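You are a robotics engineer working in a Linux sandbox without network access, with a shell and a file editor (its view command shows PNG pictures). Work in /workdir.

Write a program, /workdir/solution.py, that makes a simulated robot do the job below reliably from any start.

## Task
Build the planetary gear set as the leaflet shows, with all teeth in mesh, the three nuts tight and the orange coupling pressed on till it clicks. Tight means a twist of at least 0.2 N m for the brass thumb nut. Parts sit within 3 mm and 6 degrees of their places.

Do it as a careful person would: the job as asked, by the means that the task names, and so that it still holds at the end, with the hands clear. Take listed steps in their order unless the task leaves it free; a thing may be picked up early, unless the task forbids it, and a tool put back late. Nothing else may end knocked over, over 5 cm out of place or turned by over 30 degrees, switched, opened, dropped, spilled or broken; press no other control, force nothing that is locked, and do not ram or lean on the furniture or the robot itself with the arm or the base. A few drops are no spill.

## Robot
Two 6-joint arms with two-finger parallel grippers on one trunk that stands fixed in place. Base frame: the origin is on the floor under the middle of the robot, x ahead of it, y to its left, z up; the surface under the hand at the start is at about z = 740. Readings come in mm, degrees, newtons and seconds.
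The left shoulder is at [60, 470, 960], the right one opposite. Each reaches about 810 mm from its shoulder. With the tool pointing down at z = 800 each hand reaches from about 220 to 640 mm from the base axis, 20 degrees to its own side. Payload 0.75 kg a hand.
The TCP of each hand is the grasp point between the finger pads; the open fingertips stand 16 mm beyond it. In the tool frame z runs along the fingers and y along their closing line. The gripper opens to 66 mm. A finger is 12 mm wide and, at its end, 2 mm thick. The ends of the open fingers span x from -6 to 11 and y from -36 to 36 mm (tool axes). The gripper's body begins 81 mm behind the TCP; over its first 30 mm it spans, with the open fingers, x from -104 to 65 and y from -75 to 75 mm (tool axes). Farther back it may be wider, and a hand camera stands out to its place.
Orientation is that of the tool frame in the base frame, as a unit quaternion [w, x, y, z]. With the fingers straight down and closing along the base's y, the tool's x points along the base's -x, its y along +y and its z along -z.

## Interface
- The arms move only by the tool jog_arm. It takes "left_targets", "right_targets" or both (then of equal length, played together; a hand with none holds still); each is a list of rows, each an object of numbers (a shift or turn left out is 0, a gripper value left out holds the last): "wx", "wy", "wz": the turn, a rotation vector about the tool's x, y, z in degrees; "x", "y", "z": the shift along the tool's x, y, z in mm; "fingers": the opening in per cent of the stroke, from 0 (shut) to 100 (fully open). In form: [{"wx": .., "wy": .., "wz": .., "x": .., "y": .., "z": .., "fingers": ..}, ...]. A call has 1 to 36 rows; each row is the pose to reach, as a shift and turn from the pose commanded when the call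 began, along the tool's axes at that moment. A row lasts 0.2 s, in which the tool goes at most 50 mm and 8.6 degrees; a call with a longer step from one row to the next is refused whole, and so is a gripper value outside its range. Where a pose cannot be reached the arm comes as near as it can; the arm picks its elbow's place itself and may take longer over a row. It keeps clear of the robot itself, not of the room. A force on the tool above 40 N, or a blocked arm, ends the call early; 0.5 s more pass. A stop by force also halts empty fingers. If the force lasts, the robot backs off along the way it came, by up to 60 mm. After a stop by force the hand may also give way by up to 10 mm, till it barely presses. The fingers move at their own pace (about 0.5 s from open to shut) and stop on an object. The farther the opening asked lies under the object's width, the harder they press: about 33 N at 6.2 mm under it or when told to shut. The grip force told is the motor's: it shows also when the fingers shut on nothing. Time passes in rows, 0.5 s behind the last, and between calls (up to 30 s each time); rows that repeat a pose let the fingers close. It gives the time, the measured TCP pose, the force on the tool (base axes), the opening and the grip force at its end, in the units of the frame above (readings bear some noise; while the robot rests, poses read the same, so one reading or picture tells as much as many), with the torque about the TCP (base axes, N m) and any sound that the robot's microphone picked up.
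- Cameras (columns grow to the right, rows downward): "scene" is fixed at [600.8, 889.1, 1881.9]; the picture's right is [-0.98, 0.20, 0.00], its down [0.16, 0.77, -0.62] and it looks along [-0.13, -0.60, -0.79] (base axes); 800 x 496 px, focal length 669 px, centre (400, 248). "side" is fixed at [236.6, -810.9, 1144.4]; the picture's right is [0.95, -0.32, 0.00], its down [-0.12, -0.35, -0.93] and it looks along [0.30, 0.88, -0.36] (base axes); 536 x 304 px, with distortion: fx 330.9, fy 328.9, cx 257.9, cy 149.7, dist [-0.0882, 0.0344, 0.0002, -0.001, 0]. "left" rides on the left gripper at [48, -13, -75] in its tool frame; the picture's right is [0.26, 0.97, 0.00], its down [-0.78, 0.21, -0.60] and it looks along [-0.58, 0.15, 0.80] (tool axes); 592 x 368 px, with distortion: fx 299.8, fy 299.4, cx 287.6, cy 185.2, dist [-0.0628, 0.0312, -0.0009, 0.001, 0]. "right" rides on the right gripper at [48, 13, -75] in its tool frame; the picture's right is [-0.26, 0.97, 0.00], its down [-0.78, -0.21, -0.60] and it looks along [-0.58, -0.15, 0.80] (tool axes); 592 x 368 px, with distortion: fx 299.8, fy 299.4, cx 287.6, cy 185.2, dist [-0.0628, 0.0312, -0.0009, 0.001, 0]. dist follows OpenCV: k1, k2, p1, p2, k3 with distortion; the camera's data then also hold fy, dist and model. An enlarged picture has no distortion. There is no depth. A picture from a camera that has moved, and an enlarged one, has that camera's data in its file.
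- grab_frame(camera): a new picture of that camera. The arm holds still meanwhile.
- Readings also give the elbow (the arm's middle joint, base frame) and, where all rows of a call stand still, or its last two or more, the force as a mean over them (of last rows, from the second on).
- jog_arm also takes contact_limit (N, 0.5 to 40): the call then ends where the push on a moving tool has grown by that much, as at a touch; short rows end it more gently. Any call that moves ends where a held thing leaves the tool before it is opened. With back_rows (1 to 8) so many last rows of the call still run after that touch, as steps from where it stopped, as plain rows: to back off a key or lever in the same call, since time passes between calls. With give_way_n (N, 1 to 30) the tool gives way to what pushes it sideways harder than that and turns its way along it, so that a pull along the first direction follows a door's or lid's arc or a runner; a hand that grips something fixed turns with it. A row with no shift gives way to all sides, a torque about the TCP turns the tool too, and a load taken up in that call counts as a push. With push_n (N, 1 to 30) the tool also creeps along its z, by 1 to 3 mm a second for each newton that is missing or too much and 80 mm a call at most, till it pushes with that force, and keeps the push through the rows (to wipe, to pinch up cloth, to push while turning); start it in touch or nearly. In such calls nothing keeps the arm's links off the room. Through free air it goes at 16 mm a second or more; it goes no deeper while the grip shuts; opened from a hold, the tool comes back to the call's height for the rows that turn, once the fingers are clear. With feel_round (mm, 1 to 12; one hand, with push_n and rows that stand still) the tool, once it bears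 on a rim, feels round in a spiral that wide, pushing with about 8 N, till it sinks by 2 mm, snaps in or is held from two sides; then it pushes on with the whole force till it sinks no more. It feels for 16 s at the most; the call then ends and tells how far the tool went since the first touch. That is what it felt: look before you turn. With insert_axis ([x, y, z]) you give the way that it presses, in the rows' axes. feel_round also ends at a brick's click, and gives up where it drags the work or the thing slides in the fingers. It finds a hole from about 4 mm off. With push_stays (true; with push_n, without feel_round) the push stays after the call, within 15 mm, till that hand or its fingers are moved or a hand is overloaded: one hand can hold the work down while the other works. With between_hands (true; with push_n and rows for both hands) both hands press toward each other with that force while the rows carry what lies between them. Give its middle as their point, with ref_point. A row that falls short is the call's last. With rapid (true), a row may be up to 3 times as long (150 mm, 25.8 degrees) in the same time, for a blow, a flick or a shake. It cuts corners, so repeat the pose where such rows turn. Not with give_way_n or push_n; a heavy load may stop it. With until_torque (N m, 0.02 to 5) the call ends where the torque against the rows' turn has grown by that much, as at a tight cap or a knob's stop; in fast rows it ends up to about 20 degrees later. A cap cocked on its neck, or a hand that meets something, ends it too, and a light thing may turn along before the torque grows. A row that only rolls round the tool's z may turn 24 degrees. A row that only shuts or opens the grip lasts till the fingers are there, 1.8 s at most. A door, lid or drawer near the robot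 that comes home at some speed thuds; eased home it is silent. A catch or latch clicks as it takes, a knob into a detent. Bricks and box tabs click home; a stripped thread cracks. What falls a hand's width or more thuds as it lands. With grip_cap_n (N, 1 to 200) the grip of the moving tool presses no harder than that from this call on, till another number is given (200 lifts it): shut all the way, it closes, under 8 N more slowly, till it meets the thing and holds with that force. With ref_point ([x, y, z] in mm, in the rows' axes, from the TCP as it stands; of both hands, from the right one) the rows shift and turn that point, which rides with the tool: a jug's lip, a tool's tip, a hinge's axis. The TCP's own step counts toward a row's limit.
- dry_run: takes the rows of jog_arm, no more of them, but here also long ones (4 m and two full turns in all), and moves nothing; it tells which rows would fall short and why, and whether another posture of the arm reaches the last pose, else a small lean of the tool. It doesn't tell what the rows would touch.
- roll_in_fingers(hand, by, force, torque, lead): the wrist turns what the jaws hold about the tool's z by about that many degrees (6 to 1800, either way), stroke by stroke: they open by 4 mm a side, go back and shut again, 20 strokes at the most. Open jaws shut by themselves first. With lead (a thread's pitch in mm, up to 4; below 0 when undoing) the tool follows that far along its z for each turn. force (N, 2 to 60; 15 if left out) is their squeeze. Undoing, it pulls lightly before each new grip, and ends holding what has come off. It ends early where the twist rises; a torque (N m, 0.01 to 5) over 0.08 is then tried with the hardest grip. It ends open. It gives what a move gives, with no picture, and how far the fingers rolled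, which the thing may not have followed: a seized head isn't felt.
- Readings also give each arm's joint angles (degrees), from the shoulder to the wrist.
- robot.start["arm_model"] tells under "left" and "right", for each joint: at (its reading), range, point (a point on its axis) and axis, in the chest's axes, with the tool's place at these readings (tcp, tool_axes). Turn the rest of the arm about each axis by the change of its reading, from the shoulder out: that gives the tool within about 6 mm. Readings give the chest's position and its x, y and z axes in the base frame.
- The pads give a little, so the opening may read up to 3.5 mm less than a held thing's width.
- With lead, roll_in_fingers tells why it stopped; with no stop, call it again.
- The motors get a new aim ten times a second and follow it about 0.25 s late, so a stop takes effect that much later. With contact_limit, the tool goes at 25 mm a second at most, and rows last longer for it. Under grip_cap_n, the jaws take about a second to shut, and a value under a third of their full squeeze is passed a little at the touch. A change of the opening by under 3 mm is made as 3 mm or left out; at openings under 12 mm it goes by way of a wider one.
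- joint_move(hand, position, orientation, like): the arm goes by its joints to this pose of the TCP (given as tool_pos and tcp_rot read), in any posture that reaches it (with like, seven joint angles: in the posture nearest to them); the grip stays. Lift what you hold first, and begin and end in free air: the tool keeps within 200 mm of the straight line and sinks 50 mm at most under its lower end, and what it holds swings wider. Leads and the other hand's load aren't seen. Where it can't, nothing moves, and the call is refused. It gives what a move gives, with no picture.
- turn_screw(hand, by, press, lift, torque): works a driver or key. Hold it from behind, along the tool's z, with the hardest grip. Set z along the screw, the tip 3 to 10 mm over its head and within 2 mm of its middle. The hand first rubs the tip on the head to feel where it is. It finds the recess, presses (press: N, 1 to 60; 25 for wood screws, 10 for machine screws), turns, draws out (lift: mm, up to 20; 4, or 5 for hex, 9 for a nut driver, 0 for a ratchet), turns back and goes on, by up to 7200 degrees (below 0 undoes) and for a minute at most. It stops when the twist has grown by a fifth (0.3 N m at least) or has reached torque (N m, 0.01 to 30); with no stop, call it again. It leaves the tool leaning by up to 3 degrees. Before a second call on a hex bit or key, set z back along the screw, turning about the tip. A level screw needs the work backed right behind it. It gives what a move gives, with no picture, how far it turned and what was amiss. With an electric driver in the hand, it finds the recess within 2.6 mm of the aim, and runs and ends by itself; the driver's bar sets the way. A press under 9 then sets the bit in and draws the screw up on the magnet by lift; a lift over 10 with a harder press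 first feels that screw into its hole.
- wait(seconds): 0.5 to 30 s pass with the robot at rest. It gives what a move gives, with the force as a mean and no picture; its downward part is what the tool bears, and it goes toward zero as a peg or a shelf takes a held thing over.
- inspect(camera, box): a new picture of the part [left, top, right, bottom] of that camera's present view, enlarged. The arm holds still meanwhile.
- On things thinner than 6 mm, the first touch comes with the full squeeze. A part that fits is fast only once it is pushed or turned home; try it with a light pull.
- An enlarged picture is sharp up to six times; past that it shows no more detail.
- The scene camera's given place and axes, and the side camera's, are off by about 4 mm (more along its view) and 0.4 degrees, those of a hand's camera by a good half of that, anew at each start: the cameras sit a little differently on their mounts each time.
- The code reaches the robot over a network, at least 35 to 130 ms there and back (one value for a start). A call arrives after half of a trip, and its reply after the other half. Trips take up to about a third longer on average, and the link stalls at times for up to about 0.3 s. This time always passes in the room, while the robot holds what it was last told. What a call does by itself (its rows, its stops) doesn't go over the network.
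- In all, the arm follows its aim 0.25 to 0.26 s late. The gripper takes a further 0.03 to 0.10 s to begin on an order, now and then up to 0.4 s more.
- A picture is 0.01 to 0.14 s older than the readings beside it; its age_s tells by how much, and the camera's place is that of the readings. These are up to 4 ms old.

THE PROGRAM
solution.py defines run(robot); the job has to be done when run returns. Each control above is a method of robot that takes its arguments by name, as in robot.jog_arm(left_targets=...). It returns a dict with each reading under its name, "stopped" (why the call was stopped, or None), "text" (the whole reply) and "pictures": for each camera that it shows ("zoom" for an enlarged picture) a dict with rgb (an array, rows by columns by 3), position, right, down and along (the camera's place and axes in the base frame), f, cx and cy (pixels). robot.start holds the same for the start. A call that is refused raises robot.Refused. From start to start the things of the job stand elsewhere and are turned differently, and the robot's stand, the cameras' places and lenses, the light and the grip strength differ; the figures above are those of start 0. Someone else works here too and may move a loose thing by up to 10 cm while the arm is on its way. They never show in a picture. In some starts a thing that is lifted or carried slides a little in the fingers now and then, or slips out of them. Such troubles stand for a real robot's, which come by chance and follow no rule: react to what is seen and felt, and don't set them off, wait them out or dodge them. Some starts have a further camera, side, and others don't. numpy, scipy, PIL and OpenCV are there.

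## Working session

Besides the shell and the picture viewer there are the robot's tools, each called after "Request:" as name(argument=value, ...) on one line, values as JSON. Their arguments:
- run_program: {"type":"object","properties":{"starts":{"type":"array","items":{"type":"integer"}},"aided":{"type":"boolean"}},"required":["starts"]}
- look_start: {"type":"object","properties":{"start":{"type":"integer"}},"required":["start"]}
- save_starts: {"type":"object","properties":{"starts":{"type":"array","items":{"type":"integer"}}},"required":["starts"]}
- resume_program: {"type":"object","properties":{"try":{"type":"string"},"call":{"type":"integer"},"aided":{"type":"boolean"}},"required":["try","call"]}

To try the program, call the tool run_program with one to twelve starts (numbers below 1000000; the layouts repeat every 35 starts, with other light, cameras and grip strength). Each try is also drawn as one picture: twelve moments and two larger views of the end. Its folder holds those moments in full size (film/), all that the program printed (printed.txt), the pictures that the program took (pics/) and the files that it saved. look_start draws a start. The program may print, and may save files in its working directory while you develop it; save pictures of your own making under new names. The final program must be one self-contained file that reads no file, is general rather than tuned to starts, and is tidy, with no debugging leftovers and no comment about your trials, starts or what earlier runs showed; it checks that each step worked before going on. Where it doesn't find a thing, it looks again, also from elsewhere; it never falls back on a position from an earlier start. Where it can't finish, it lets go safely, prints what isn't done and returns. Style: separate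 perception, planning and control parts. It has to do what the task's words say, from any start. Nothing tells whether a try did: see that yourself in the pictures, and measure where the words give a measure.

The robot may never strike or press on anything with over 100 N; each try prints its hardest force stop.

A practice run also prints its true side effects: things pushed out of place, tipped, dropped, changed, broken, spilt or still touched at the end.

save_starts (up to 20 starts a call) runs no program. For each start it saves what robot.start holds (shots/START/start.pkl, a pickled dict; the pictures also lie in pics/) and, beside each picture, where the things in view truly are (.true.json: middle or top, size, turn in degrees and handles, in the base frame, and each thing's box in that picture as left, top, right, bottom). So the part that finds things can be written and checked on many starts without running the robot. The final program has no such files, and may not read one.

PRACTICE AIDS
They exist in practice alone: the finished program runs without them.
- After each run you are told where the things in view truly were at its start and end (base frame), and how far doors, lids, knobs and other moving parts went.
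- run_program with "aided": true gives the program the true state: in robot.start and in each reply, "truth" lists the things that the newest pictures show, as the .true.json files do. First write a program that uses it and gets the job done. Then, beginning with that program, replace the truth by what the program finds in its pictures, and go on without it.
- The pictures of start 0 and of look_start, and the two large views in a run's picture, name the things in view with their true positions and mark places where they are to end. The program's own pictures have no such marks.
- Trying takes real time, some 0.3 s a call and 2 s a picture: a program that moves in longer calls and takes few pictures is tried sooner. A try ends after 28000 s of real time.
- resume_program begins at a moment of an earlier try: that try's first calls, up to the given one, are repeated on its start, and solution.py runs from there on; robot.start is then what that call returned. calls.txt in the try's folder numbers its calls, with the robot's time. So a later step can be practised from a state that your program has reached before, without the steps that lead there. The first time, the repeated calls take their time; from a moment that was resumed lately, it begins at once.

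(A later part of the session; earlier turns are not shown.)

```bash
cd /workdir; cat src/a_geometry.py src/b_kinematics.py src/c_shape.py
```

```text
"""Builds the planetary gear set with two soft arms and their hand cameras.

Parts of the file: geometry, the parts' shapes, perception, planning, control, and the job itself.
Lengths are in mm and angles in degrees unless a name says otherwise. A pose is a 4 x 4 matrix.
"""
import collections
import functools
import itertools
import math

import cv2
import numpy as np
from scipy.spatial import ConvexHull
from scipy.spatial.transform import Rotation

cv2.setNumThreads(1)

# ======================================================================== geometry

UP = np.array([0.0, 0.0, 1.0])


def turn(vector):
    """Rotation matrix of a rotation vector given in degrees."""
    return cv2.Rodrigues(np.radians(np.asarray(vector, float)))[0]


def turn_vector(matrix):
    """Rotation vector, in degrees, of a rotation matrix."""
    return Rotation.from_matrix(matrix).as_rotvec(degrees=True)


def about_x(angle):
    return turn([angle, 0, 0])


def about_y(angle):
    return turn([0, angle, 0])


def about_z(angle):
    return turn([0, 0, angle])


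def pose(rotation=None, position=(0, 0, 0)):
    matrix = np.eye(4)
    if rotation is not None:
        matrix[:3, :3] = rotation
    matrix[:3, 3] = position
    return matrix


def inverse(matrix):
    return pose(matrix[:3, :3].T, -matrix[:3, :3].T @ matrix[:3, 3])


def apply(matrix, points):
    return np.asarray(points, float) @ matrix[:3, :3].T + matrix[:3, 3]


def shifted(matrix, by):
    return pose(matrix[:3, :3], matrix[:3, 3] + by)


def twist_pose(twist):
    """Pose of a shift and a rotation vector, given as six numbers."""
    return pose(turn(twist[3:]), twist[:3])


def pose_twist(matrix):
    return np.r_[matrix[:3, 3], turn_vector(matrix[:3, :3])]


def unit(vector):
    vector = np.asarray(vector, float)
    return vector / max(np.linalg.norm(vector), 1e-9)


def polar(radius, angle, z=0.0):
    return np.array([radius * math.cos(math.radians(angle)), radius * math.sin(math.radians(angle)), z])


def bearing_of(vector):
    return math.degrees(math.atan2(vector[1], vector[0]))


def yaw_of(matrix):
    return bearing_of(matrix[:3, 0])


def wrap(angle, period=360.0):
    return (angle + period / 2) % period - period / 2


def angle_between(a, b):
    return math.degrees(math.acos(np.clip(unit(a) @ unit(b), -1, 1)))


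def aligning(a, b):
    """The smallest rotation that takes direction a to direction b."""
    return turn(unit(np.cross(a, b)) * angle_between(a, b))


def upright(position, yaw=0.0):
    return pose(about_z(yaw), position)



def between(start, end, step=30.0, swing=6.0):
    """Poses from start to end, at most step and swing apart."""
    shift, rotation = end[:3, 3] - start[:3, 3], turn_vector(end[:3, :3] @ start[:3, :3].T)
    count = max(1, math.ceil(np.linalg.norm(shift) / step), math.ceil(np.linalg.norm(rotation) / swing))
    return [pose(turn(rotation * k) @ start[:3, :3], start[:3, 3] + shift * k) for k in np.arange(1, count + 1) / count]


# ======================================================================== the arms' geometry

TABLE = 740.0
DOWN = np.diag([-1.0, 1.0, -1.0])                  # the tool with its fingers straight down
POINTING = np.array([[0, 0, 1.0], [0, 1, 0], [-1, 0, 0]])
SHOULDERS = {'left': np.array([60.0, 470.0, 960.0]), 'right': np.array([60.0, -470.0, 960.0])}
UPPER_ARM, FOREARM, HAND = np.array([59.55, 0.0, 300.0]), 300.0, 199.73
JOINT_LOW, JOINT_HIGH = np.array([-150, -90, 19, -120, 15, -165]), np.array([150, 67, 150, 120, 122, 165])
MOUNTS = {'left': twist_pose([47.79, -12.69, -74.18, -31.146, -23.974, 72.444]),      # the cameras, in the tool's frame
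          'right': twist_pose([47.63, 12.66, -75.35, -25.665, -33.362, 100.802])}
STROKE, TIP = 66.0, 16.0                           # the gripper's opening; the fingertips beyond the TCP


def chain(side, joints):
    """The tool's pose at these joint angles, and a point on each joint's axis with its direction."""
    shoulder, waist = SHOULDERS[side], about_z(joints[0])
    upper = waist @ about_y(joints[1])
    elbow = shoulder + upper @ UPPER_ARM
    fore = upper @ about_y(joints[2] - 90) @ about_x(joints[3])
    wrist = elbow + fore[:, 0] * FOREARM
    hand = fore @ about_y(joints[4]) @ about_x(joints[5])
    points = np.array([shoulder, shoulder, elbow, elbow, wrist, wrist])
    axes = np.array([UP, waist[:, 1], waist[:, 1], fore[:, 0], fore[:, 1], hand[:, 0]])
    return pose(hand @ POINTING, wrist + hand[:, 0] * HAND), points, axes


def solve_joints(side, tool):
    """Joint angles for a pose of the tool; beyond the arm's reach, those of the stretched arm."""
    x, y, z = tool[:3, 3] - tool[:3, 2] * HAND - SHOULDERS[side]
    upper, bend = math.hypot(*UPPER_ARM), math.atan2(UPPER_ARM[0], UPPER_ARM[2])
    span = min(max(math.hypot(x, y, z), 20.0), upper + FOREARM - 1e-6)
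    lift = math.acos((upper ** 2 + span ** 2 - FOREARM ** 2) / (2 * upper * span)) + math.atan2(z, math.hypot(x, y))
    inner = math.acos((upper ** 2 + FOREARM ** 2 - span ** 2) / (2 * upper * FOREARM))
    arm = np.degrees([math.atan2(y, x), math.pi / 2 - bend - lift, math.pi - inner + bend])
    m = (about_z(arm[0]) @ about_y(arm[1] + arm[2] - 90)).T @ tool[:3, :3] @ POINTING.T
    wrist = [math.atan2(m[1, 0], -m[2, 0]), math.acos(min(max(m[0, 0], -1), 1)), math.atan2(m[0, 1], m[0, 2])]
    return np.r_[arm, np.degrees(wrist)]


def within_limits(joints):
    return bool(np.all(joints > JOINT_LOW) and np.all(joints < JOINT_HIGH))


def leaning(heading, lean=0.0):
    """The tool with its camera's side away from heading and its fingers leaning toward heading."""
    return about_z(heading) @ about_y(-lean) @ DOWN


def twists_at(frame, points, axes):
    """Twists, in this frame, of turning by one degree about each of the axes."""
    shifts = np.radians(np.cross(axes, frame[:3, 3] - points))
    return np.hstack([shifts @ frame[:3, :3], axes @ frame[:3, :3]]).T


def twists_from(frame, other):
    """The matrix that takes a small twist in the other frame to the same motion in this frame."""
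    shifts = np.vstack([frame[:3, :3].T @ other[:3, :3], np.zeros((3, 3))])
    return np.hstack([shifts, twists_at(frame, other[:3, 3], other[:3, :3].T)])


class ArmModel:
    """Where an arm's tool and camera truly are: errors of its base, its joints' zeros and its camera's mount."""

    SPREAD = np.array([5, 5, 2, 0.4, 0.4, 0.4, 1, 1, 1.5, 3, 3, 3, 2, 2, 2, 0.25, 0.25, 0.25])

    def __init__(self, side):
        self.side = side
        self.adopt(np.zeros(18))

    def adopt(self, errors):
        shoulder = pose(position=SHOULDERS[self.side])
        self.errors, self.zeros = errors, errors[6:12]
        self.base = shoulder @ twist_pose(errors[:6]) @ inverse(shoulder)
        self.mount = MOUNTS[self.side] @ twist_pose(errors[12:])

    def tool(self, joints):
        return self.base @ chain(self.side, joints + self.zeros)[0]

    def joints_for(self, tool):
        return solve_joints(self.side, inverse(self.base) @ tool) - self.zeros

    def reaches(self, tool):
        return within_limits(solve_joints(self.side, inverse(self.base) @ tool)) and within_limits(self.joints_for(tool))

    def sensitivity(self, joints, frame):
        """How each error moves the camera, as twists in the given frame."""
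        tool, points, axes = chain(self.side, joints + self.zeros)
        return np.hstack([twists_from(frame, pose(position=SHOULDERS[self.side])),
                          twists_at(frame, apply(self.base, points), axes @ self.base[:3, :3].T),
                          twists_from(frame, self.base @ tool @ self.mount)])


# ======================================================================== the shapes of the parts and the gripper

class Shape:
    """What a thing looks like: its sharp edges, its round posts and the upright solids that it is made of."""

    def __init__(self):
        self.points, self.tangents = np.zeros((0, 3)), np.zeros((0, 3))
        self.posts, self.solids = [], []

    def _add(self, points, tangents):
        self.points, self.tangents = np.vstack([self.points, points]), np.vstack([self.tangents, tangents])
        return self

    def arc(self, radius, z, centre=(0, 0), start=0.0, end=360.0, count=32):
        angles = np.radians(start + (end - start) * (np.arange(count) + 0.5) / count)
        out = np.stack([np.cos(angles), np.sin(angles), 0 * angles], 1)
        return self._add(out * radius + [centre[0], centre[1], z], np.cross(UP, out))

    def arcs(self, *profile, count=32):
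        for radius, z in profile:
            self.arc(radius, z, count=count)
        return self

    def line(self, a, b, count=6):
        a, b = np.asarray(a, float), np.asarray(b, float)
        return self._add(a + (np.arange(count)[:, None] + 0.5) / count * (b - a), np.tile(unit(b - a), (count, 1)))

    def post(self, radius, low, high, centre=(0, 0), count=6):
        self.posts.append((centre[0], centre[1], radius, low, high, count))
        return self

    def solid(self, radius, low, high, centre=(0, 0), bore=0.0):
        self.solids.append((centre[0], centre[1], bore, radius, low, high))
        return self

    def include(self, other, where):
        """Takes in another shape that stands upright at this pose."""
        self._add(apply(where, other.points), other.tangents @ where[:3, :3].T)
        for x, y, radius, low, high, count in other.posts:
            self.post(radius, low + where[2, 3], high + where[2, 3], apply(where, [x, y, low]), count)
        for x, y, bore, radius, low, high in other.solids:
            self.solid(radius, low + where[2, 3], high + where[2, 3], apply(where, [x, y, low]), bore)
        return self

    def crown(self):
        """Points all over the tops of the solids."""
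        return np.array([polar(ring, angle, high) + [x, y, 0] for x, y, bore, radius, _, high in self.solids
                         for ring in np.linspace(radius, bore, math.ceil((radius - bore) / 7) + 1)
                         for angle in np.linspace(0, 360, int(ring * 1.5) + 2)[1:]])

    def edges_from(self, eye):
        """Edge points and their tangents, with the posts' outlines as seen from eye."""
        points, tangents = [self.points], [self.tangents]
        for x, y, radius, low, high, count in self.posts:
            distance = math.hypot(eye[0] - x, eye[1] - y)
            spread = math.degrees(math.acos(min(radius / max(distance, 1e-6), 1.0)))
            for side in (-1, 1):
                foot = polar(radius, bearing_of([eye[0] - x, eye[1] - y]) + side * spread) + [x, y, 0]
                points.append(foot + np.outer(low + (high - low) * (np.arange(count) + 0.5) / count, UP))
                tangents.append(np.tile(UP, (count, 1)))
        return np.vstack(points), np.vstack(tangents)

    def hides(self, points, eye, margin=-0.25):
        """Which of the points (in this shape's frame) lie behind one of its solids."""
        if not self.solids:
            return np.zeros(len(points), bool)
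        x, y, bore, radius, low, high = np.array(self.solids).T[:, :, None]
        ray = eye - points
        rise = np.where(np.abs(ray[:, 2]) < 1e-6, 1e-6, ray[:, 2])
        first, last = (low - margin - points[:, 2]) / rise, (high + margin - points[:, 2]) / rise
        first, last = np.maximum(np.minimum(first, last), 0), np.minimum(np.maximum(first, last), 1)
        px, py = points[:, 0] - x, points[:, 1] - y
        closest = np.clip(-(px * ray[:, 0] + py * ray[:, 1]) / (ray[:, 0] ** 2 + ray[:, 1] ** 2 + 1e-9), first, last)

        def off_axis(t):
            return np.hypot(px + t * ray[:, 0], py + t * ray[:, 1])

        farthest = np.maximum(off_axis(first), off_axis(last))
        return ((first < last) & (off_axis(closest) < radius + margin) & (farthest > bore - margin)).any(0)


class Block:
    """A convex piece of the gripper, given by sections (z, least x, most x, least y, most y)."""

    def __init__(self, *sections):
        self.corners = np.array([(x, y, z) for z, x0, x1, y0, y1 in sections for x in (x0, x1) for y in (y0, y1)], float)
        self.planes = np.unique(ConvexHull(self.corners).equations.round(5), axis=0)

    def meets(self, points, rays, margin):
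        """Which of the segments from the points along the rays come within margin of the block."""
        gap = points @ self.planes[:, :3].T + self.planes[:, 3] - margin
        rate = np.broadcast_to(rays @ self.planes[:, :3].T, gap.shape)
        crossing = -gap / np.where(np.abs(rate) < 1e-9, 1e-9, rate)
        return np.where(rate <= -1e-9, crossing, 0).max(1, initial=0) < np.where(rate > -1e-9, crossing, 1).min(1, initial=1)


class Gripper:
    """The gripper at one opening, in the tool's frame."""

    FINGER = Block((TIP, -2, 8, 0, 2), (-39, -22, 20, 7, 25), (-54, -27, 29, 7, 27), (-81, -22, 24, 7, 27))
    BODY = Block((-81, -104, 65, -75, 75), (-150, -104, 65, -75, 75))
    CAMERA = Block((-64, 35, 68, -28, 28), (-90, 35, 68, -28, 28))
    PINCH = np.array([3.0, 0.0, TIP - 3])            # the middle of the fingertips' hold

    def __init__(self, opening):
        self.opening = opening

    def fingers_meet(self, points, rays, margin):
        out = np.array([0, self.opening / 2, 0])
        return (self.FINGER.meets(points - out, rays, margin)
                | self.FINGER.meets(points * [1, -1, 1] - out, rays * [1, -1, 1], margin))

    def hides(self, points, eye):
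        return self.fingers_meet(points, eye - points, 0.8)

    def clearance(self, tool, points):
        """How far, in a few grades, the gripper stays from things that reach from the table up to these points."""
        points, down = apply(inverse(tool), points), -300 * tool[2, :3]
        for margin in (7.0, 4.0, 2.0, 0.7):
            points = points[self.fingers_meet(points, down, margin) | self.BODY.meets(points, down, 2 * margin)
                            | self.CAMERA.meets(points, down, 2 * margin)]
            if not len(points):
                return margin
        return 0.0
```

```bash
cd /workdir; cat src/d_parts.py src/e_fit.py
```

```text
STUDS = [polar(66, angle)[:2] for angle in (60, 180, 300)]
PIN_HOLES = [polar(30, angle)[:2] for angle in (0, 120, 240)]
TOOTH = 24                                          # the turn from tooth to tooth of sun and planets


def eared_disc(low, high, bore=0.0, hole=3.35):
    """The outline that housing, ring gear and cover share: a round wall with an ear for each stud."""
    shape = Shape().solid(56, low, high, bore=bore)
    for stud in STUDS:
        angle = bearing_of(stud)
        shape.arc(56, high, start=angle + 12, end=angle + 108, count=20)
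        shape.arc(9.9, high, stud, angle - 90, angle + 90, count=8).arc(hole, high, stud, count=8)
        shape.solid(10, low, high, stud, bore=hole).solid(6.5, low, high, stud * 56 / 66)
    return shape


def housing_shape():
    shape = eared_disc(0, 53.9, bore=46, hole=3).post(56, 14, 51, count=4)
    shape.arc(46, 53.9, count=60).arcs((46, 30.1), (21.4, 34.7), (25.7, 35.8), count=24).solid(25.7, 30, 35.8, bore=21.6)
    corners = [(-88, -80, 12), (80, -80, 12), (80, 80, 12), (-88, 80, 12)]
    for a, b in zip(corners, corners[1:] + corners[:1]):
        shape.line(a, b, count=10)
    for stud in STUDS:
        shape.post(3, 57, 97, stud, count=8).arc(1.95, 101, stud, count=6).solid(3, 54, 101, stud)
    return shape


def spider(shape, hub, end, low, high):
    """Adds the three arms of the carrier or its top."""
    for hole in PIN_HOLES:
        along = pose(about_z(bearing_of(hole)))
        for side in (-end, end):
            shape.line(apply(along, [hub, side, high]), apply(along, [27, side, high]), count=5)
        shape.solid(end, low, high, hole * 0.5).solid(end - 2, low, high, hole * 0.6)
    return shape


def carrier_shape():
    shape = Shape().arcs((4, 44.1), (6, 41), (10, 24.7), count=18).post(6, 26, 40, count=4)
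    shape.solid(6, 25, 41).solid(4, 41, 44.1).solid(10, 0, 24.7).solid(16, 10, 15.2)
    for hole in PIN_HOLES:
        shape.arc(5.15, 22.1, hole, count=12).arc(6.2, 23.1, hole, count=12).arc(10.05, 22.7, hole, count=20)
        shape.post(10, 11, 21, hole, count=3).solid(10, 10, 22.7, hole, bore=6.2)
    return spider(shape, 15, 9.5, 10, 15.2)


def carrier_top_shape():
    shape = Shape().arcs((9.5, 9.2), (15.05, 8.9), (9.5, 0.5), count=28).solid(15, 0, 8.9, bore=9.5)
    for hole in PIN_HOLES:
        angle = bearing_of(hole)
        shape.arc(5.45, 3.7, hole, count=16).arc(9.5, 3.7, hole, angle - 90, angle + 90, count=12)
        shape.solid(9.5, 0, 3.7, hole, bore=5.45)
        along = pose(about_z(angle))
        for side in (-9.5, 9.5):
            shape.line(apply(along, [14, side, 3.7]), apply(along, [30, side, 3.7]), count=5)
        shape.solid(7.5, 0, 3.7, hole * 0.57)
    return shape


def bearing_shape(bore, radius, height, seal):
    shape = Shape().arcs((bore + 0.75, height), (seal[0], height), (seal[1], height), (radius - 1.05, height))
    shape.arcs((radius, height - 1), (radius, 0.9), (bore, 0.9), count=24).post(radius, 2, height - 2, count=3)
    return shape.solid(radius, 0.9, height - 1, bore=bore)


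class Kind:
    """A kind of part.

    grip: the width that the fingers hold and the height of their tips on the part;
    seat: the height of its foot in the housing; stops: heights over the seat at which it is lined up on its way down;
    period: the turn after which it looks the same (0 for round parts).
    """

    def __init__(self, name, shape, grip=None, seat=0.0, stops=(), period=0, count=1):
        self.name, self.shape, self.grip, self.seat, self.stops = name, shape, grip, seat, stops
        self.period, self.count = period, count
        solids = np.array(shape.solids)
        self.radius, self.height = float(np.max(np.hypot(*solids.T[:2]) + solids[:, 3])), float(solids[:, 5].max())
        self.bounds = np.array([polar(self.radius, angle, z) for angle in range(0, 360, 45) for z in (0, self.height)])


HOUSING = Kind('gear housing', housing_shape(), grip=(10, 42), period=360)
LARGE_BEARING = Kind('large bearing', bearing_shape(10, 21, 12, (13.3, 17.8)), grip=(42, 6.5), seat=30, stops=(11,))
CARRIER = Kind('planet carrier', carrier_shape(), grip=(12, 29), seat=31, stops=(16,), period=120)
PIN = Kind('planet pin', Shape().arcs((3.55, 33), (5, 30.8), (5, 1.5), count=24).post(5, 3, 29, count=10)
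           .solid(5, 1.5, 30.8).solid(3.55, 0, 33), grip=(10, 20), seat=46.5, stops=(12,), count=3)
BUSH = Kind('bronze bush', Shape().arcs((5.35, 17.1), (7.2, 16.6), (11, 1.6)).post(7.2, 3, 15, count=5)
            .solid(7.2, 0, 16.6, bore=5.3).solid(11, 0, 1.6, bore=7), grip=(14.4, 7), seat=54.6, stops=(31,), count=3)
PLANET = Kind('planet gear', Shape().arcs((8.25, 15.2), (12.4, 15.2), count=40).arc(7.45, 1.7, count=16)
              .solid(12.4, 0, 15.2, bore=7.6).solid(17, 0, 12, bore=13), grip=(33, 4), seat=56.3, stops=(29, 19), count=3)
RING = Kind('ring gear', eared_disc(0, 18, bore=47.4).arc(47.4, 18, count=60).solid(48, 0, 15, bore=43.6),
            grip=(12, 5), seat=54, stops=(52,), period=120)
SUN = Kind('sun gear shaft', Shape().arcs((3.1, 70.9), (4.7, 68.6), (6.4, 59.8), (7.4, 58.4), (8.5, 20.8), count=20)
           .arc(12.4, 15.1, count=40).post(7.4, 23, 57, count=8).solid(3.1, 68, 70.9).solid(4.7, 58, 68.6)
           .solid(7.4, 20, 58.4).solid(8.5, 15, 20.8).solid(12.4, 0, 15.1).solid(17, 0, 12, bore=13),
           grip=(14.8, 34), seat=55.6, stops=(26,))
CARRIER_TOP = Kind('carrier top', carrier_top_shape(), grip=(30, 4.2), seat=71.8, stops=(61, 14), period=120)
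COVER = Kind('housing cover', eared_disc(0, 19.3).arcs((8.95, 27.2), (17.7, 31.2), (22.9, 31.6)).arc(23, 19.4, count=20)
             .solid(23, 19, 31.6, bore=17.8).solid(18, 19, 27.2, bore=9), grip=(46, 22), seat=72, stops=(46, 34), period=120)
SMALL_BEARING = Kind('small bearing', bearing_shape(7.5, 17.5, 11, (10.55, 14.65)), grip=(35, 5.3), seat=99.2, stops=(33, 21))
NUT = Kind('thumb nut', Shape().arcs((3.35, 15), (12, 15), count=36).post(12.9, 2, 13, count=4).solid(12.9, 1, 14, bore=3.3)
           .solid(12, 0, 15, bore=3.3), grip=(25.5, 4), seat=91.3, stops=(15,), count=3)
COUPLING = Kind('orange coupling', Shape().arcs((16.75, 29), (18.75, 27), (18.75, 17), count=40).post(18.75, 18, 26, count=3)
                .solid(16.75, 27, 29).solid(18.75, 17, 27).solid(11, 0, 17), grip=(37.5, 17), seat=116, stops=(16,))
LEAFLET = [LARGE_BEARING, CARRIER, PIN, BUSH, PLANET, RING, SUN, CARRIER_TOP, COVER, SMALL_BEARING, NUT, COUPLING]


class Thing:
    """One part, where it was last seen."""

    def __init__(self, kind, placed):
        self.kind, self.pose, self.mounted = kind, placed, False

    @property
    def position(self):
        return self.pose[:3, 3]

    @property
    def crown(self):
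        return apply(self.pose, self.kind.shape.crown)

    @property
    def bounds(self):
        return apply(self.pose, self.kind.bounds)


# ======================================================================== perception

Fit = collections.namedtuple('Fit', 'pose score count information')


def looseness(spread, frame=np.eye(4), pivot=None):
    """Covariance of a twist in frame, for these spreads of shift and turn in the pivot's frame."""
    change = np.eye(6) if pivot is None else twists_from(frame, pivot)
    return change @ np.diag(np.square(spread)) @ change.T


class Picture:
    """An undistorted picture from a hand's camera, and the fitting of shapes to its edges."""

    def __init__(self, data, model, opening):
        self.rgb, self.model, self.gripper = data['rgb'], model, Gripper(opening)
        self.f, self.centre = float(data['f']), np.array([data['cx'] - 0.5, data['cy'] - 0.5])
        self.size = np.array(self.rgb.shape[1::-1])
        axes = Rotation.from_matrix(np.array([data['right'], data['down'], data['along']], float).T).as_matrix()
        self.joints = solve_joints(model.side, pose(axes, data['position']) @ inverse(MOUNTS[model.side]))
        self.camera = model.tool(self.joints) @ model.mount
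        self.tone = cv2.GaussianBlur(np.log(self.rgb.astype(np.float32) + 20), (0, 0), 0.9)
        self._directions = {}

    @property
    def tool(self):
        return self.camera @ inverse(self.model.mount)

    def pixels(self, points):
        points = apply(inverse(self.camera), points)
        return points[..., :2] / np.maximum(points[..., 2:], 1.0) * self.f + self.centre

    def on_level(self, pixel, z):
        """The point at height z that a pixel shows."""
        ray = self.camera[:3, :3] @ np.r_[(np.asarray(pixel) - self.centre) / self.f, 1.0]
        return self.camera[:3, 3] + ray * (z - self.camera[2, 3]) / min(ray[2], -0.05)

    def scale(self, point):
        """Pixels to the millimetre at a point."""
        return self.f / max(apply(inverse(self.camera), point)[2], 20.0)

    def inside(self, pixels):
        return ((pixels > 2) & (pixels < self.size - 3)).all(-1)

    def fingers(self):
        """Where the fingers cover the picture."""
        mask = np.zeros(self.rgb.shape[:2], np.uint8)
        for side in (1, -1):
            corners = (Gripper.FINGER.corners + [0, self.gripper.opening / 2, 0]) * [1, side, 1]
            outline = np.clip(self.pixels(apply(self.tool, corners)), -3e4, 3e4).astype(np.int32)
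            cv2.fillConvexPoly(mask, cv2.convexHull(outline), 1)
        return cv2.dilate(mask, np.ones((int(self.f / 40), int(self.f / 40)), np.uint8)) > 0

    def directions(self, shrink):
        """Doubled edge direction at each pixel of the shrunk picture; its length tells how clear the edge is."""
        if shrink not in self._directions:
            tone = cv2.resize(self.tone, None, fx=1 / shrink, fy=1 / shrink, interpolation=cv2.INTER_AREA)
            self._directions[shrink] = edge_directions(tone)
        return self._directions[shrink]

    def tones(self, points):
        return cv2.remap(self.tone, self.pixels(points).astype(np.float32), None, cv2.INTER_LINEAR)

    def in_sight(self, points, hiders):
        eye = self.camera[:3, 3]
        seen = (np.abs(self.pixels(points) - self.size / 2) < self.size).all(1) & ((points - eye) @ self.camera[:3, 2] > 10)
        for shape, placed in [(self.gripper, self.tool), *hiders]:
            back = inverse(placed)
            seen[seen] = ~shape.hides(apply(back, points[seen]), apply(back, eye))
        return seen

    def outline(self, shape, placed, hiders=()):
        """A shape's edge points (in its frame), their pixels and normals, and which of them are in sight."""
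        points, tangents = shape.edges_from(apply(inverse(placed), self.camera[:3, 3]))
        spots = apply(placed, points)
        pixels = self.pixels(spots)
        along = self.pixels(spots + 0.1 * tangents @ placed[:3, :3].T) - pixels
        normals = along[:, ::-1] * [1, -1] / np.maximum(np.linalg.norm(along, axis=1), 1e-9)[:, None]
        return points, pixels, normals, self.in_sight(spots, [(shape, placed), *hiders])

    def edge_offsets(self, pixels, normals, reach):
        """Offset along each normal to the likeliest edge within reach, and how clear that edge is."""
        span = int(math.ceil(reach)) + 2
        steps = np.arange(-span, span + 0.1, 0.5, dtype=np.float32)
        profile = 0
        for side in (-1.5, 0, 1.5):
            start = pixels + side * normals[:, ::-1] * [1, -1]
            grid = (start[:, None] + steps[None, :, None] * normals[:, None]).astype(np.float32)
            profile = profile + cv2.remap(self.tone, grid, None, cv2.INTER_LINEAR, borderMode=cv2.BORDER_REPLICATE)
        slope = np.linalg.norm(profile[:, 2:] - profile[:, :-2], axis=2) / 3
        before, here, after, steps = slope[:, :-2], slope[:, 1:-1], slope[:, 2:], steps[2:-2]
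        clear = here ** 2 / (here ** 2 + 0.03 ** 2)
        merit = np.where((here >= before) & (here > after), clear * here ** 0.25 * np.exp(-(steps / reach) ** 2), 0)
        best, rows = merit.argmax(1), np.arange(len(pixels))
        before, here, after = before[rows, best], here[rows, best], after[rows, best]
        fine = 0.25 * (before - after) / np.minimum(before - 2 * here + after, -1e-9)
        return steps[best] + np.clip(fine, -0.25, 0.25), clear[rows, best] * (merit[rows, best] > 0)

    def slide(self, shape, guesses, reach, hiders=(), keep=3):
        """Slides each guessed pose over its level, by up to reach; gives the poses that match the edges best."""
        scale = self.scale(guesses[0][:3, 3])
        shrink = 1 if scale < 2 else 2 if scale < 5 else 4
        field, span, found = self.directions(shrink), int(reach * scale / shrink) + 1, []
        for guess in guesses:
            points, pixels, normals, seen = self.outline(shape, guess, hiders)
            if seen.sum() < 8:
                continue
            cells, normals = np.round((pixels[seen] + 0.5) / shrink - 0.5).astype(int), normals[seen]
            low, high = cells.min(0), cells.max(0) + 1
            template = np.zeros((high[1] - low[1], high[0] - low[0], 2), np.float32)
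            doubled = np.stack([normals[:, 0] ** 2 - normals[:, 1] ** 2, 2 * normals[:, 0] * normals[:, 1]], 1)
            np.add.at(template, (cells[:, 1] - low[1], cells[:, 0] - low[0]), doubled)
            window = cv2.warpAffine(field, np.float32([[1, 0, span - low[0]], [0, 1, span - low[1]]]),
                                    tuple(int(v) for v in high - low + 2 * span), flags=cv2.INTER_NEAREST)
            scores = cv2.matchTemplate(window, template, cv2.TM_CCORR) / seen.sum()
            middle = apply(guess, points[seen].mean(0))
            for _ in range(keep):
                _, score, _, peak = cv2.minMaxLoc(scores)
                cv2.circle(scores, peak, 3, -1.0, -1)
                target = self.on_level(self.pixels(middle) + (np.array(peak) - span) * shrink, middle[2])
                found.append((score, shifted(guess, target - middle)))
        return [match[1] for match in sorted(found, key=lambda match: -match[0])[:keep]]

    def refine(self, shape, placed, loose, hiders=(), prior=None, reaches=(1.2, 0.8, 0.5, 0.3, 0.3)):
        """Draws a shape onto the picture's edges. It may leave its prior pose as the covariance loose allows."""
        prior, stiffness = placed if prior is None else prior, np.linalg.inv(loose)
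        scale = self.scale(apply(placed, shape.points.mean(0)))
        for reach in np.clip(np.array(reaches) * scale, 2.0, 14.0):
            points, pixels, normals, seen = self.outline(shape, placed, hiders)
            seen &= self.inside(pixels)
            if seen.sum() < 8:
                return Fit(placed, 0.0, 0, np.zeros((6, 6)))
            offsets, clear = self.edge_offsets(pixels[seen], normals[seen], reach)
            slope = self.pixel_slope(placed, points[seen], normals[seen])
            drift, step = pose_twist(inverse(prior) @ placed), np.zeros(6)
            for width in (reach, 0.6 * reach, 0.35 * reach):
                weights = clear / (1 + ((offsets - slope @ step) / width) ** 2) ** 2
                information = slope.T @ (slope * weights[:, None])
                step = np.linalg.solve(information + stiffness, slope.T @ (weights * offsets) - stiffness @ drift)
            placed = placed @ twist_pose(step)
        score = np.mean(clear * np.exp(-((offsets - slope @ step) / max(1.0, 0.15 * scale)) ** 2))
        return Fit(placed, float(score), int(seen.sum()), information)

    def pixel_slope(self, placed, points, normals):
        """How a twist of the shape, in its own frame, moves each edge point along its normal."""
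        relative = inverse(self.camera) @ placed
        spots = apply(relative, points)
        depth = spots[:, 2:]
        pull = np.hstack([normals, -(normals * spots[:, :2]).sum(1, keepdims=True) / depth]) * self.f / depth
        pull = pull @ relative[:3, :3]
        return np.hstack([pull, np.radians(np.cross(points, pull))])

    def search(self, shape, guesses, reach, spread, hiders=(), keep=3):
        """The best fit of a shape within reach of the guessed poses."""
        fits = [self.refine(shape, start, looseness(spread), hiders) for start in self.slide(shape, guesses, reach, hiders, keep)]
        return max(fits, key=merit_of, default=Fit(guesses[0], 0.0, 0, np.zeros((6, 6))))

    def tooth_turn(self, shape, placed, hiders=()):
        """By how much a gear must be turned for a tooth to lie along its x, and how clearly the picture shows it.

        Each tooth ends in a thin ridge that looks like the gear's face.
        """
        spots = np.array([[polar(radius, angle, 15.2) for angle in range(360)] for radius in (11, 13.4, 14.2, 15, 15.6)])
        spots = apply(placed, spots)
        seen = self.in_sight(spots.reshape(-1, 3), [(shape, placed), *hiders]).reshape(5, 360) & self.inside(self.pixels(spots))
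        tones, seen = self.tones(spots), seen.all(0)
        unlike = np.minimum(np.linalg.norm(tones[1:] - tones[0], axis=2), 0.5).mean(0)
        ridge = (np.minimum(np.roll(unlike, 4), np.roll(unlike, -4)) - unlike) * (seen & np.roll(seen, 4) & np.roll(seen, -4))
        scores = ridge.reshape(-1, TOOTH).sum(0) / (seen.sum() / TOOTH + 2)
        scores = (2 * scores + np.roll(scores, 1) + np.roll(scores, -1)) / 4
        return wrap(int(scores.argmax()), TOOTH), float(scores.max())


def merit_of(fit):
    return fit.score * fit.count / (fit.count + 10)


def edge_directions(tone):
    gx, gy = cv2.Sobel(tone, -1, 1, 0, scale=0.125), cv2.Sobel(tone, -1, 0, 1, scale=0.125)
    xx, yy, xy = (gx * gx).sum(2), (gy * gy).sum(2), (gx * gy).sum(2)
    return np.dstack([xx - yy, 2 * xy]) / (xx + yy + 0.03 ** 2)[..., None]
```

```bash
cd /workdir; cat src/f_calib.py src/g_bench.py src/i_plan.py
```

```text
class Calibration:
    """Works out both arms' errors and the housing's places from the pictures in which the housing was measured."""

    READING_NOISE = np.diag(np.square([0.25, 0.25, 0.25, 0.05, 0.05, 0.05]))

    def __init__(self, models):
        self.models, self.places, self.sightings = models, [], []

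    @property
    def housing(self):
        return self.places[-1]

    def housing_moved(self, roughly):
        self.places.append(upright([roughly[0, 3], roughly[1, 3], TABLE], yaw_of(roughly)))

    def add(self, model, joints, seen, information):
        noise = 4 * np.linalg.inv(information + 1e-4 * np.eye(6)) + self.READING_NOISE
        self.sightings.append((self.models.index(model), len(self.places) - 1, joints, seen, np.linalg.inv(noise)))
        self.solve()

    def solve(self):
        size = 36 + 3 * len(self.places)
        stiffness = np.r_[np.tile(ArmModel.SPREAD, 2), np.full(size - 36, 100.0)] ** -2
        for trust in (1e6, 100.0, 25.0, 25.0):
            errors = np.concatenate([model.errors for model in self.models] + [np.zeros(size - 36)])
            normal, pull = np.diag(stiffness), -stiffness * errors
            for arm, place, joints, seen, weight in self.sightings:
                model, housing = self.models[arm], self.places[place]
                misfit = pose_twist(inverse(housing) @ model.tool(joints) @ model.mount @ seen)
                slope = np.zeros((6, size))
                slope[:, 18 * arm:18 * arm + 18] = model.sensitivity(joints, housing)
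                slope[:, 36 + 3 * place:39 + 3 * place] = -np.eye(6)[:, [0, 1, 5]]
                weighted = slope.T @ weight / (1 + misfit @ weight @ misfit / trust)
                normal += weighted @ slope
                pull -= weighted @ misfit
            self.covariance = np.linalg.inv(normal)
            step = self.covariance @ pull
            for arm, model in enumerate(self.models):
                model.adopt(model.errors + step[18 * arm:18 * arm + 18])
            self.places = [place @ upright([x, y, 0], yaw) for place, (x, y, yaw) in zip(self.places, step[36:].reshape(-1, 3))]


class Bench:
    """What is known about the things on the table, and how pictures keep it up to date."""

    ON_TABLE = (5, 5, 0.5, 0.15, 0.15, 5)
    TURNING = (CARRIER, PIN, BUSH, PLANET, CARRIER_TOP)

    def __init__(self, models):
        self.calibration = Calibration(models)
        self.housing, self.things = None, []
        self.clutter = np.zeros((0, 3))

    def loose(self, kind=None):
        return [thing for thing in self.things if not thing.mounted and kind in (None, thing.kind)]

    def mounted(self, *kinds):
        return [thing for thing in self.things if thing.mounted and (not kinds or thing.kind in kinds)]

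    def obstacles(self, *but):
        return np.vstack([self.clutter] + [thing.crown for thing in self.things if thing not in but])

    def hiders(self, *but, near=None):
        return [(thing.kind.shape, thing.pose) for thing in self.things if thing not in but
                and (near is None or np.linalg.norm(thing.position[:2] - near[:2]) < 80 + thing.kind.radius)]

    def slots(self, kind):
        """The free places in the housing for this kind of part, each with the thing that it sits on."""
        if kind is PIN:
            carrier = self.mounted(CARRIER)[0]
            spots = [(apply(carrier.pose, [*hole, 22]), carrier) for hole in PIN_HOLES]
        elif kind in (BUSH, PLANET):
            spots = [(apply(pin.pose, [0, 0, pin.kind.height]), pin) for pin in self.mounted(PIN if kind is BUSH else BUSH)]
        elif kind is NUT:
            spots = [(apply(self.housing.pose, [*stud, 101]), self.housing) for stud in STUDS]
        else:
            base = {SUN: CARRIER, CARRIER_TOP: CARRIER, SMALL_BEARING: SUN, COUPLING: SUN}.get(kind, HOUSING)
            spots = [(apply(thing.pose, [0, 0, thing.kind.height]), thing) for thing in self.mounted(base)]
        yaw = yaw_of(spots[0][1].pose) + (60 if kind is CARRIER else 0)
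        return [(upright([x, y, self.housing.position[2] + kind.seat], yaw), base) for (x, y, _), base in spots
                if all(math.hypot(x - other.position[0], y - other.position[1]) > 12 for other in self.mounted(kind))]

    def move_group(self, group, lead, placed):
        change = twist_pose(pose_twist(placed @ inverse(lead.pose)))
        for thing in group:
            thing.pose = change @ thing.pose

    def fit_group(self, picture, group, lead, prior, spread, reaches):
        shape = Shape()
        for thing in group:
            relative = inverse(lead.pose) @ thing.pose
            shape.include(thing.kind.shape, upright(relative[:3, 3], yaw_of(relative)))
        hiders = self.hiders(*group, near=lead.position)
        return picture.refine(shape, lead.pose, looseness(spread), hiders, prior, reaches)

    def see_assembly(self, picture, learn=False):
        """Sets the housing, with all that is in it, to where this picture shows it; then finds the carrier's turn."""
        fixed = [thing for thing in self.mounted() if thing.kind not in self.TURNING]
        self.move_group(self.mounted(), self.housing, self.calibration.housing)
        fit = self.fit_group(picture, fixed, self.housing, None, (1, 1, 0.7, 0.15, 0.15, 0.4), (2.5, 1.5, 0.8, 0.5, 0.3))
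        if fit.score > 0.3:
            self.move_group(self.mounted(), self.housing, fit.pose)
            if learn and fit.score > 0.5 and fit.count > 120:
                self.calibration.add(picture.model, picture.joints, inverse(picture.camera) @ fit.pose, fit.information)
        if self.mounted(CARRIER) and not self.mounted(COVER):
            self.see_carrier(picture)
        return fit

    def see_carrier(self, picture):
        group, carrier = self.mounted(*self.TURNING), self.mounted(CARRIER)[0]
        centred = self.housing.pose @ upright([0, 0, CARRIER.seat], yaw_of(inverse(self.housing.pose) @ carrier.pose))
        fit = self.fit_group(picture, group, carrier, centred, (0.2, 0.2, 0.3, 0.3, 0.3, 3), (2.5, 1.5, 0.8, 0.5, 0.3))
        if fit.score > 0.3:
            self.move_group(group, carrier, fit.pose)
        return fit

    def see_mounted(self, picture, thing, expected):
        """Fits a part near its place in the housing; it may still stand too high."""
        hiders = self.hiders(thing, near=expected[:3, 3])
        loose = looseness((0.7, 0.7, 2, 2, 2, 5))
        starts = [thing.pose] + [shifted(expected, UP * height) for height in np.arange(0, thing.kind.stops[-1], 2.0)]
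        return max((picture.refine(thing.kind.shape, start, loose, hiders) for start in starts), key=merit_of)

    def see_loose(self, picture, thing, reach):
        """Fits a part that stands on the table within reach of where it was last seen."""
        turns = (0,) if not thing.kind.period else (-6, -3, 0, 3, 6)
        guesses = [upright([*thing.position[:2], TABLE], yaw_of(thing.pose) + angle) for angle in turns]
        return picture.search(thing.kind.shape, guesses, reach, self.ON_TABLE, self.hiders(thing, near=thing.position))

    def see_held(self, picture, thing, hold):
        """Fits the part in the fingers; hold is its pose in the tool's frame as last known."""
        pinch, hiders = picture.tool @ pose(position=Gripper.PINCH), self.hiders(thing, near=(picture.tool @ hold)[:3, 3])
        fits = []
        for slide, tip in ((0, 0), (0, 6), (0, -6), (-3, 0), (3, 0), (0, 12), (0, -12), (-3, 8), (-3, -8), (3, 8), (3, -8)):
            expected = pinch @ pose(about_y(tip), [0, 0, slide]) @ inverse(pinch) @ picture.tool @ hold
            fits.append(picture.refine(thing.kind.shape, expected, looseness((1.5, 1, 1.5, 1.5, 2.5, 2), expected, pinch),
                                       hiders, reaches=(2.5, 1.8, 1.2, 0.8, 0.5, 0.3, 0.3)))
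            if fits[-1].score > 0.65:
                break
        return max(fits, key=merit_of)


# ======================================================================== planning

Grasp = collections.namedtuple('Grasp', 'cost heading lean side')
Move = collections.namedtuple('Move', 'cost arm grasp goal')
LEANS = (0, 6, 12, 18, 24, 30, 36, 43, 50, 57)
TIGHTNESS = {7.0: 0.0, 4.0: 0.3, 2.0: 1.2, 0.7: 4.0, 0.0: math.inf}
WALLS = {HOUSING: 51.0, RING: 49.9}                 # what is too wide for the gripper is taken by its wall


def grasp_pose(kind, placed, heading, lean, side=0):
    """The tool's pose that holds a part at this pose; side tells which side of a wide part's wall is held."""
    rotation, slant = leaning(heading, lean), math.radians(lean)
    spot = polar(side * WALLS.get(kind, 0), heading + 90, kind.grip[1] + 3 * math.cos(slant) + 5 * math.sin(slant))
    tilt = aligning(UP, placed[:3, 2])
    return pose(tilt @ rotation, placed[:3, 3] + tilt @ (spot - rotation @ Gripper.PINCH))


def strain(model, tool, rise):
    """How awkward it is for an arm to come down by rise to this pose."""
    poses = tool, shifted(tool, UP * rise)
    if not all(model.reaches(each) for each in poses):
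        return math.inf
    joints = np.array([model.joints_for(each) for each in poses])
    return (max(0.0, 40 - joints[:, 2].min()) / 11) ** 2 + (joints[0, 5] / 70) ** 2 + max(0.0, 30 - joints[:, 4].min()) / 10


def grasp_cost(model, kind, placed, heading, lean, side, rise, spare, obstacles):
    tool = grasp_pose(kind, placed, heading, lean, side)
    cost = strain(model, tool, rise)
    if cost < math.inf:
        cost += TIGHTNESS[Gripper(min(kind.grip[0] + spare, STROKE)).clearance(tool, obstacles)]
    return cost


def nearby(points, centre, radius=190.0):
    return points[np.linalg.norm(points[:, :2] - centre[:2], axis=1) < radius]


def own_obstacles(kind, placed):
    """The parts of a wide thing that the fingers must miss when they take it by its wall."""
    if kind not in WALLS:
        return np.zeros((0, 3))
    return apply(placed, kind.shape.crown[np.linalg.norm(kind.shape.crown[:, :2], axis=1) > 57])


def grasps(model, kind, placed, lean, rise, spare, obstacles):
    """The ways to hold a part at this pose with this lean, best first."""
    ahead = bearing_of(placed[:3, 3] - SHOULDERS[model.side])
    obstacles = np.vstack([nearby(obstacles, placed[:3, 3]), own_obstacles(kind, placed)])
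    found = [Grasp(grasp_cost(model, kind, placed, heading, lean, side, rise, spare, obstacles), heading, lean, side)
             for heading in ahead + np.arange(-105, 106, 7.5 if kind in WALLS else 15) for side in ((1, -1) if kind in WALLS else (0,))]
    return sorted(grasp for grasp in found if grasp.cost < math.inf)


def plan_move(arms, thing, goals, rise, obstacles, any_turn=False):
    """The best way for one arm to take a thing and set it at one of the goals; None if there is none."""
    kind, best = thing.kind, Move(math.inf, None, None, None)
    for lean, arm in itertools.product(LEANS, arms):
        if lean / 8 >= best.cost:
            break
        takes = grasps(arm.model, kind, thing.pose, lean, 40, 12, obstacles)
        for goal in goals if takes else ():
            ahead = bearing_of(goal[:3, 3] - SHOULDERS[arm.side])
            around = np.vstack([nearby(obstacles, goal[:3, 3]), own_obstacles(kind, goal)[:0 if any_turn else None]])
            if kind.period and not any_turn:
                options = [(take, ahead + wrap(take.heading + yaw_of(goal) - yaw_of(thing.pose) - ahead, kind.period) + extra)
                           for take in takes for extra in (0, -kind.period, kind.period)]
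            else:
                options = [(takes[0], ahead + angle) for angle in range(-105, 106, 15)]
            for take, heading in options:
                if lean / 8 + take.cost < best.cost and abs(heading - ahead) < 110:
                    cost = lean / 8 + take.cost + grasp_cost(arm.model, kind, goal, heading, lean, take.side, rise, 6, around)
                    if cost < best.cost:
                        best = Move(cost, arm, take, upright(goal[:3, 3], yaw_of(thing.pose) + heading - take.heading))
    return best if best.arm else None


def within_reach(model, tool):
    """The pose itself, or one as much nearer to the shoulder as the arm needs."""
    inward = unit((SHOULDERS[model.side] - tool[:3, 3]) * [1, 1, 0])
    for _ in range(60):
        if model.joints_for(tool)[2] > 24:
            break
        tool = shifted(tool, 3 * inward)
    return tool


def route(model, start, goal, obstacles, load):
    """A path over the obstacles from start to goal; load holds the points, in the tool's frame, that hang from it."""
    reach = 55 + np.linalg.norm(load[:, :2], axis=1).max()
    track = np.linspace(start[:2, 3], goal[:2, 3], 12)
    under = np.linalg.norm(obstacles[:, None, :2] - track, axis=2).min(1) < reach
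    floor = obstacles[under, 2].max(initial=TABLE + 20) + 18
    ends = []
    for end in (start, goal):
        high = shifted(end, UP * max(0.0, floor - apply(end, load)[:, 2].min()))
        inward = unit((SHOULDERS[model.side] - end[:3, 3]) * [1, 1, 0])
        back = shifted(high, inward * np.clip((end[0, 3] - 570) / max(-inward[0], 0.5), 0, 250))
        ends.append((within_reach(model, high), within_reach(model, back)))
    (up, leave), (down, arrive) = ends
    first, last = model.joints_for(leave), model.joints_for(arrive)
    count = math.ceil(max(np.max(np.abs(last - first)) / 5, np.linalg.norm(arrive[:3, 3] - leave[:3, 3]) / 28)) + 1
    across = [pose(model.tool(first + (last - first) * share)[:3, :3], leave[:3, 3] + (arrive - leave)[:3, 3] * share)
              for share in 0.5 - 0.5 * np.cos(np.pi * np.arange(1, count + 1) / count)]
    across = [within_reach(model, shifted(tool, UP * max(0.0, floor - apply(tool, load)[:, 2].min()))) for tool in across]
    near = between(goal, down, 5.0)[0]
    legs = between(start, up, 22) + between(up, leave) + across + between(arrive, down) + between(down, near, 18)
    return legs + between(near, goal, 2.0)
```

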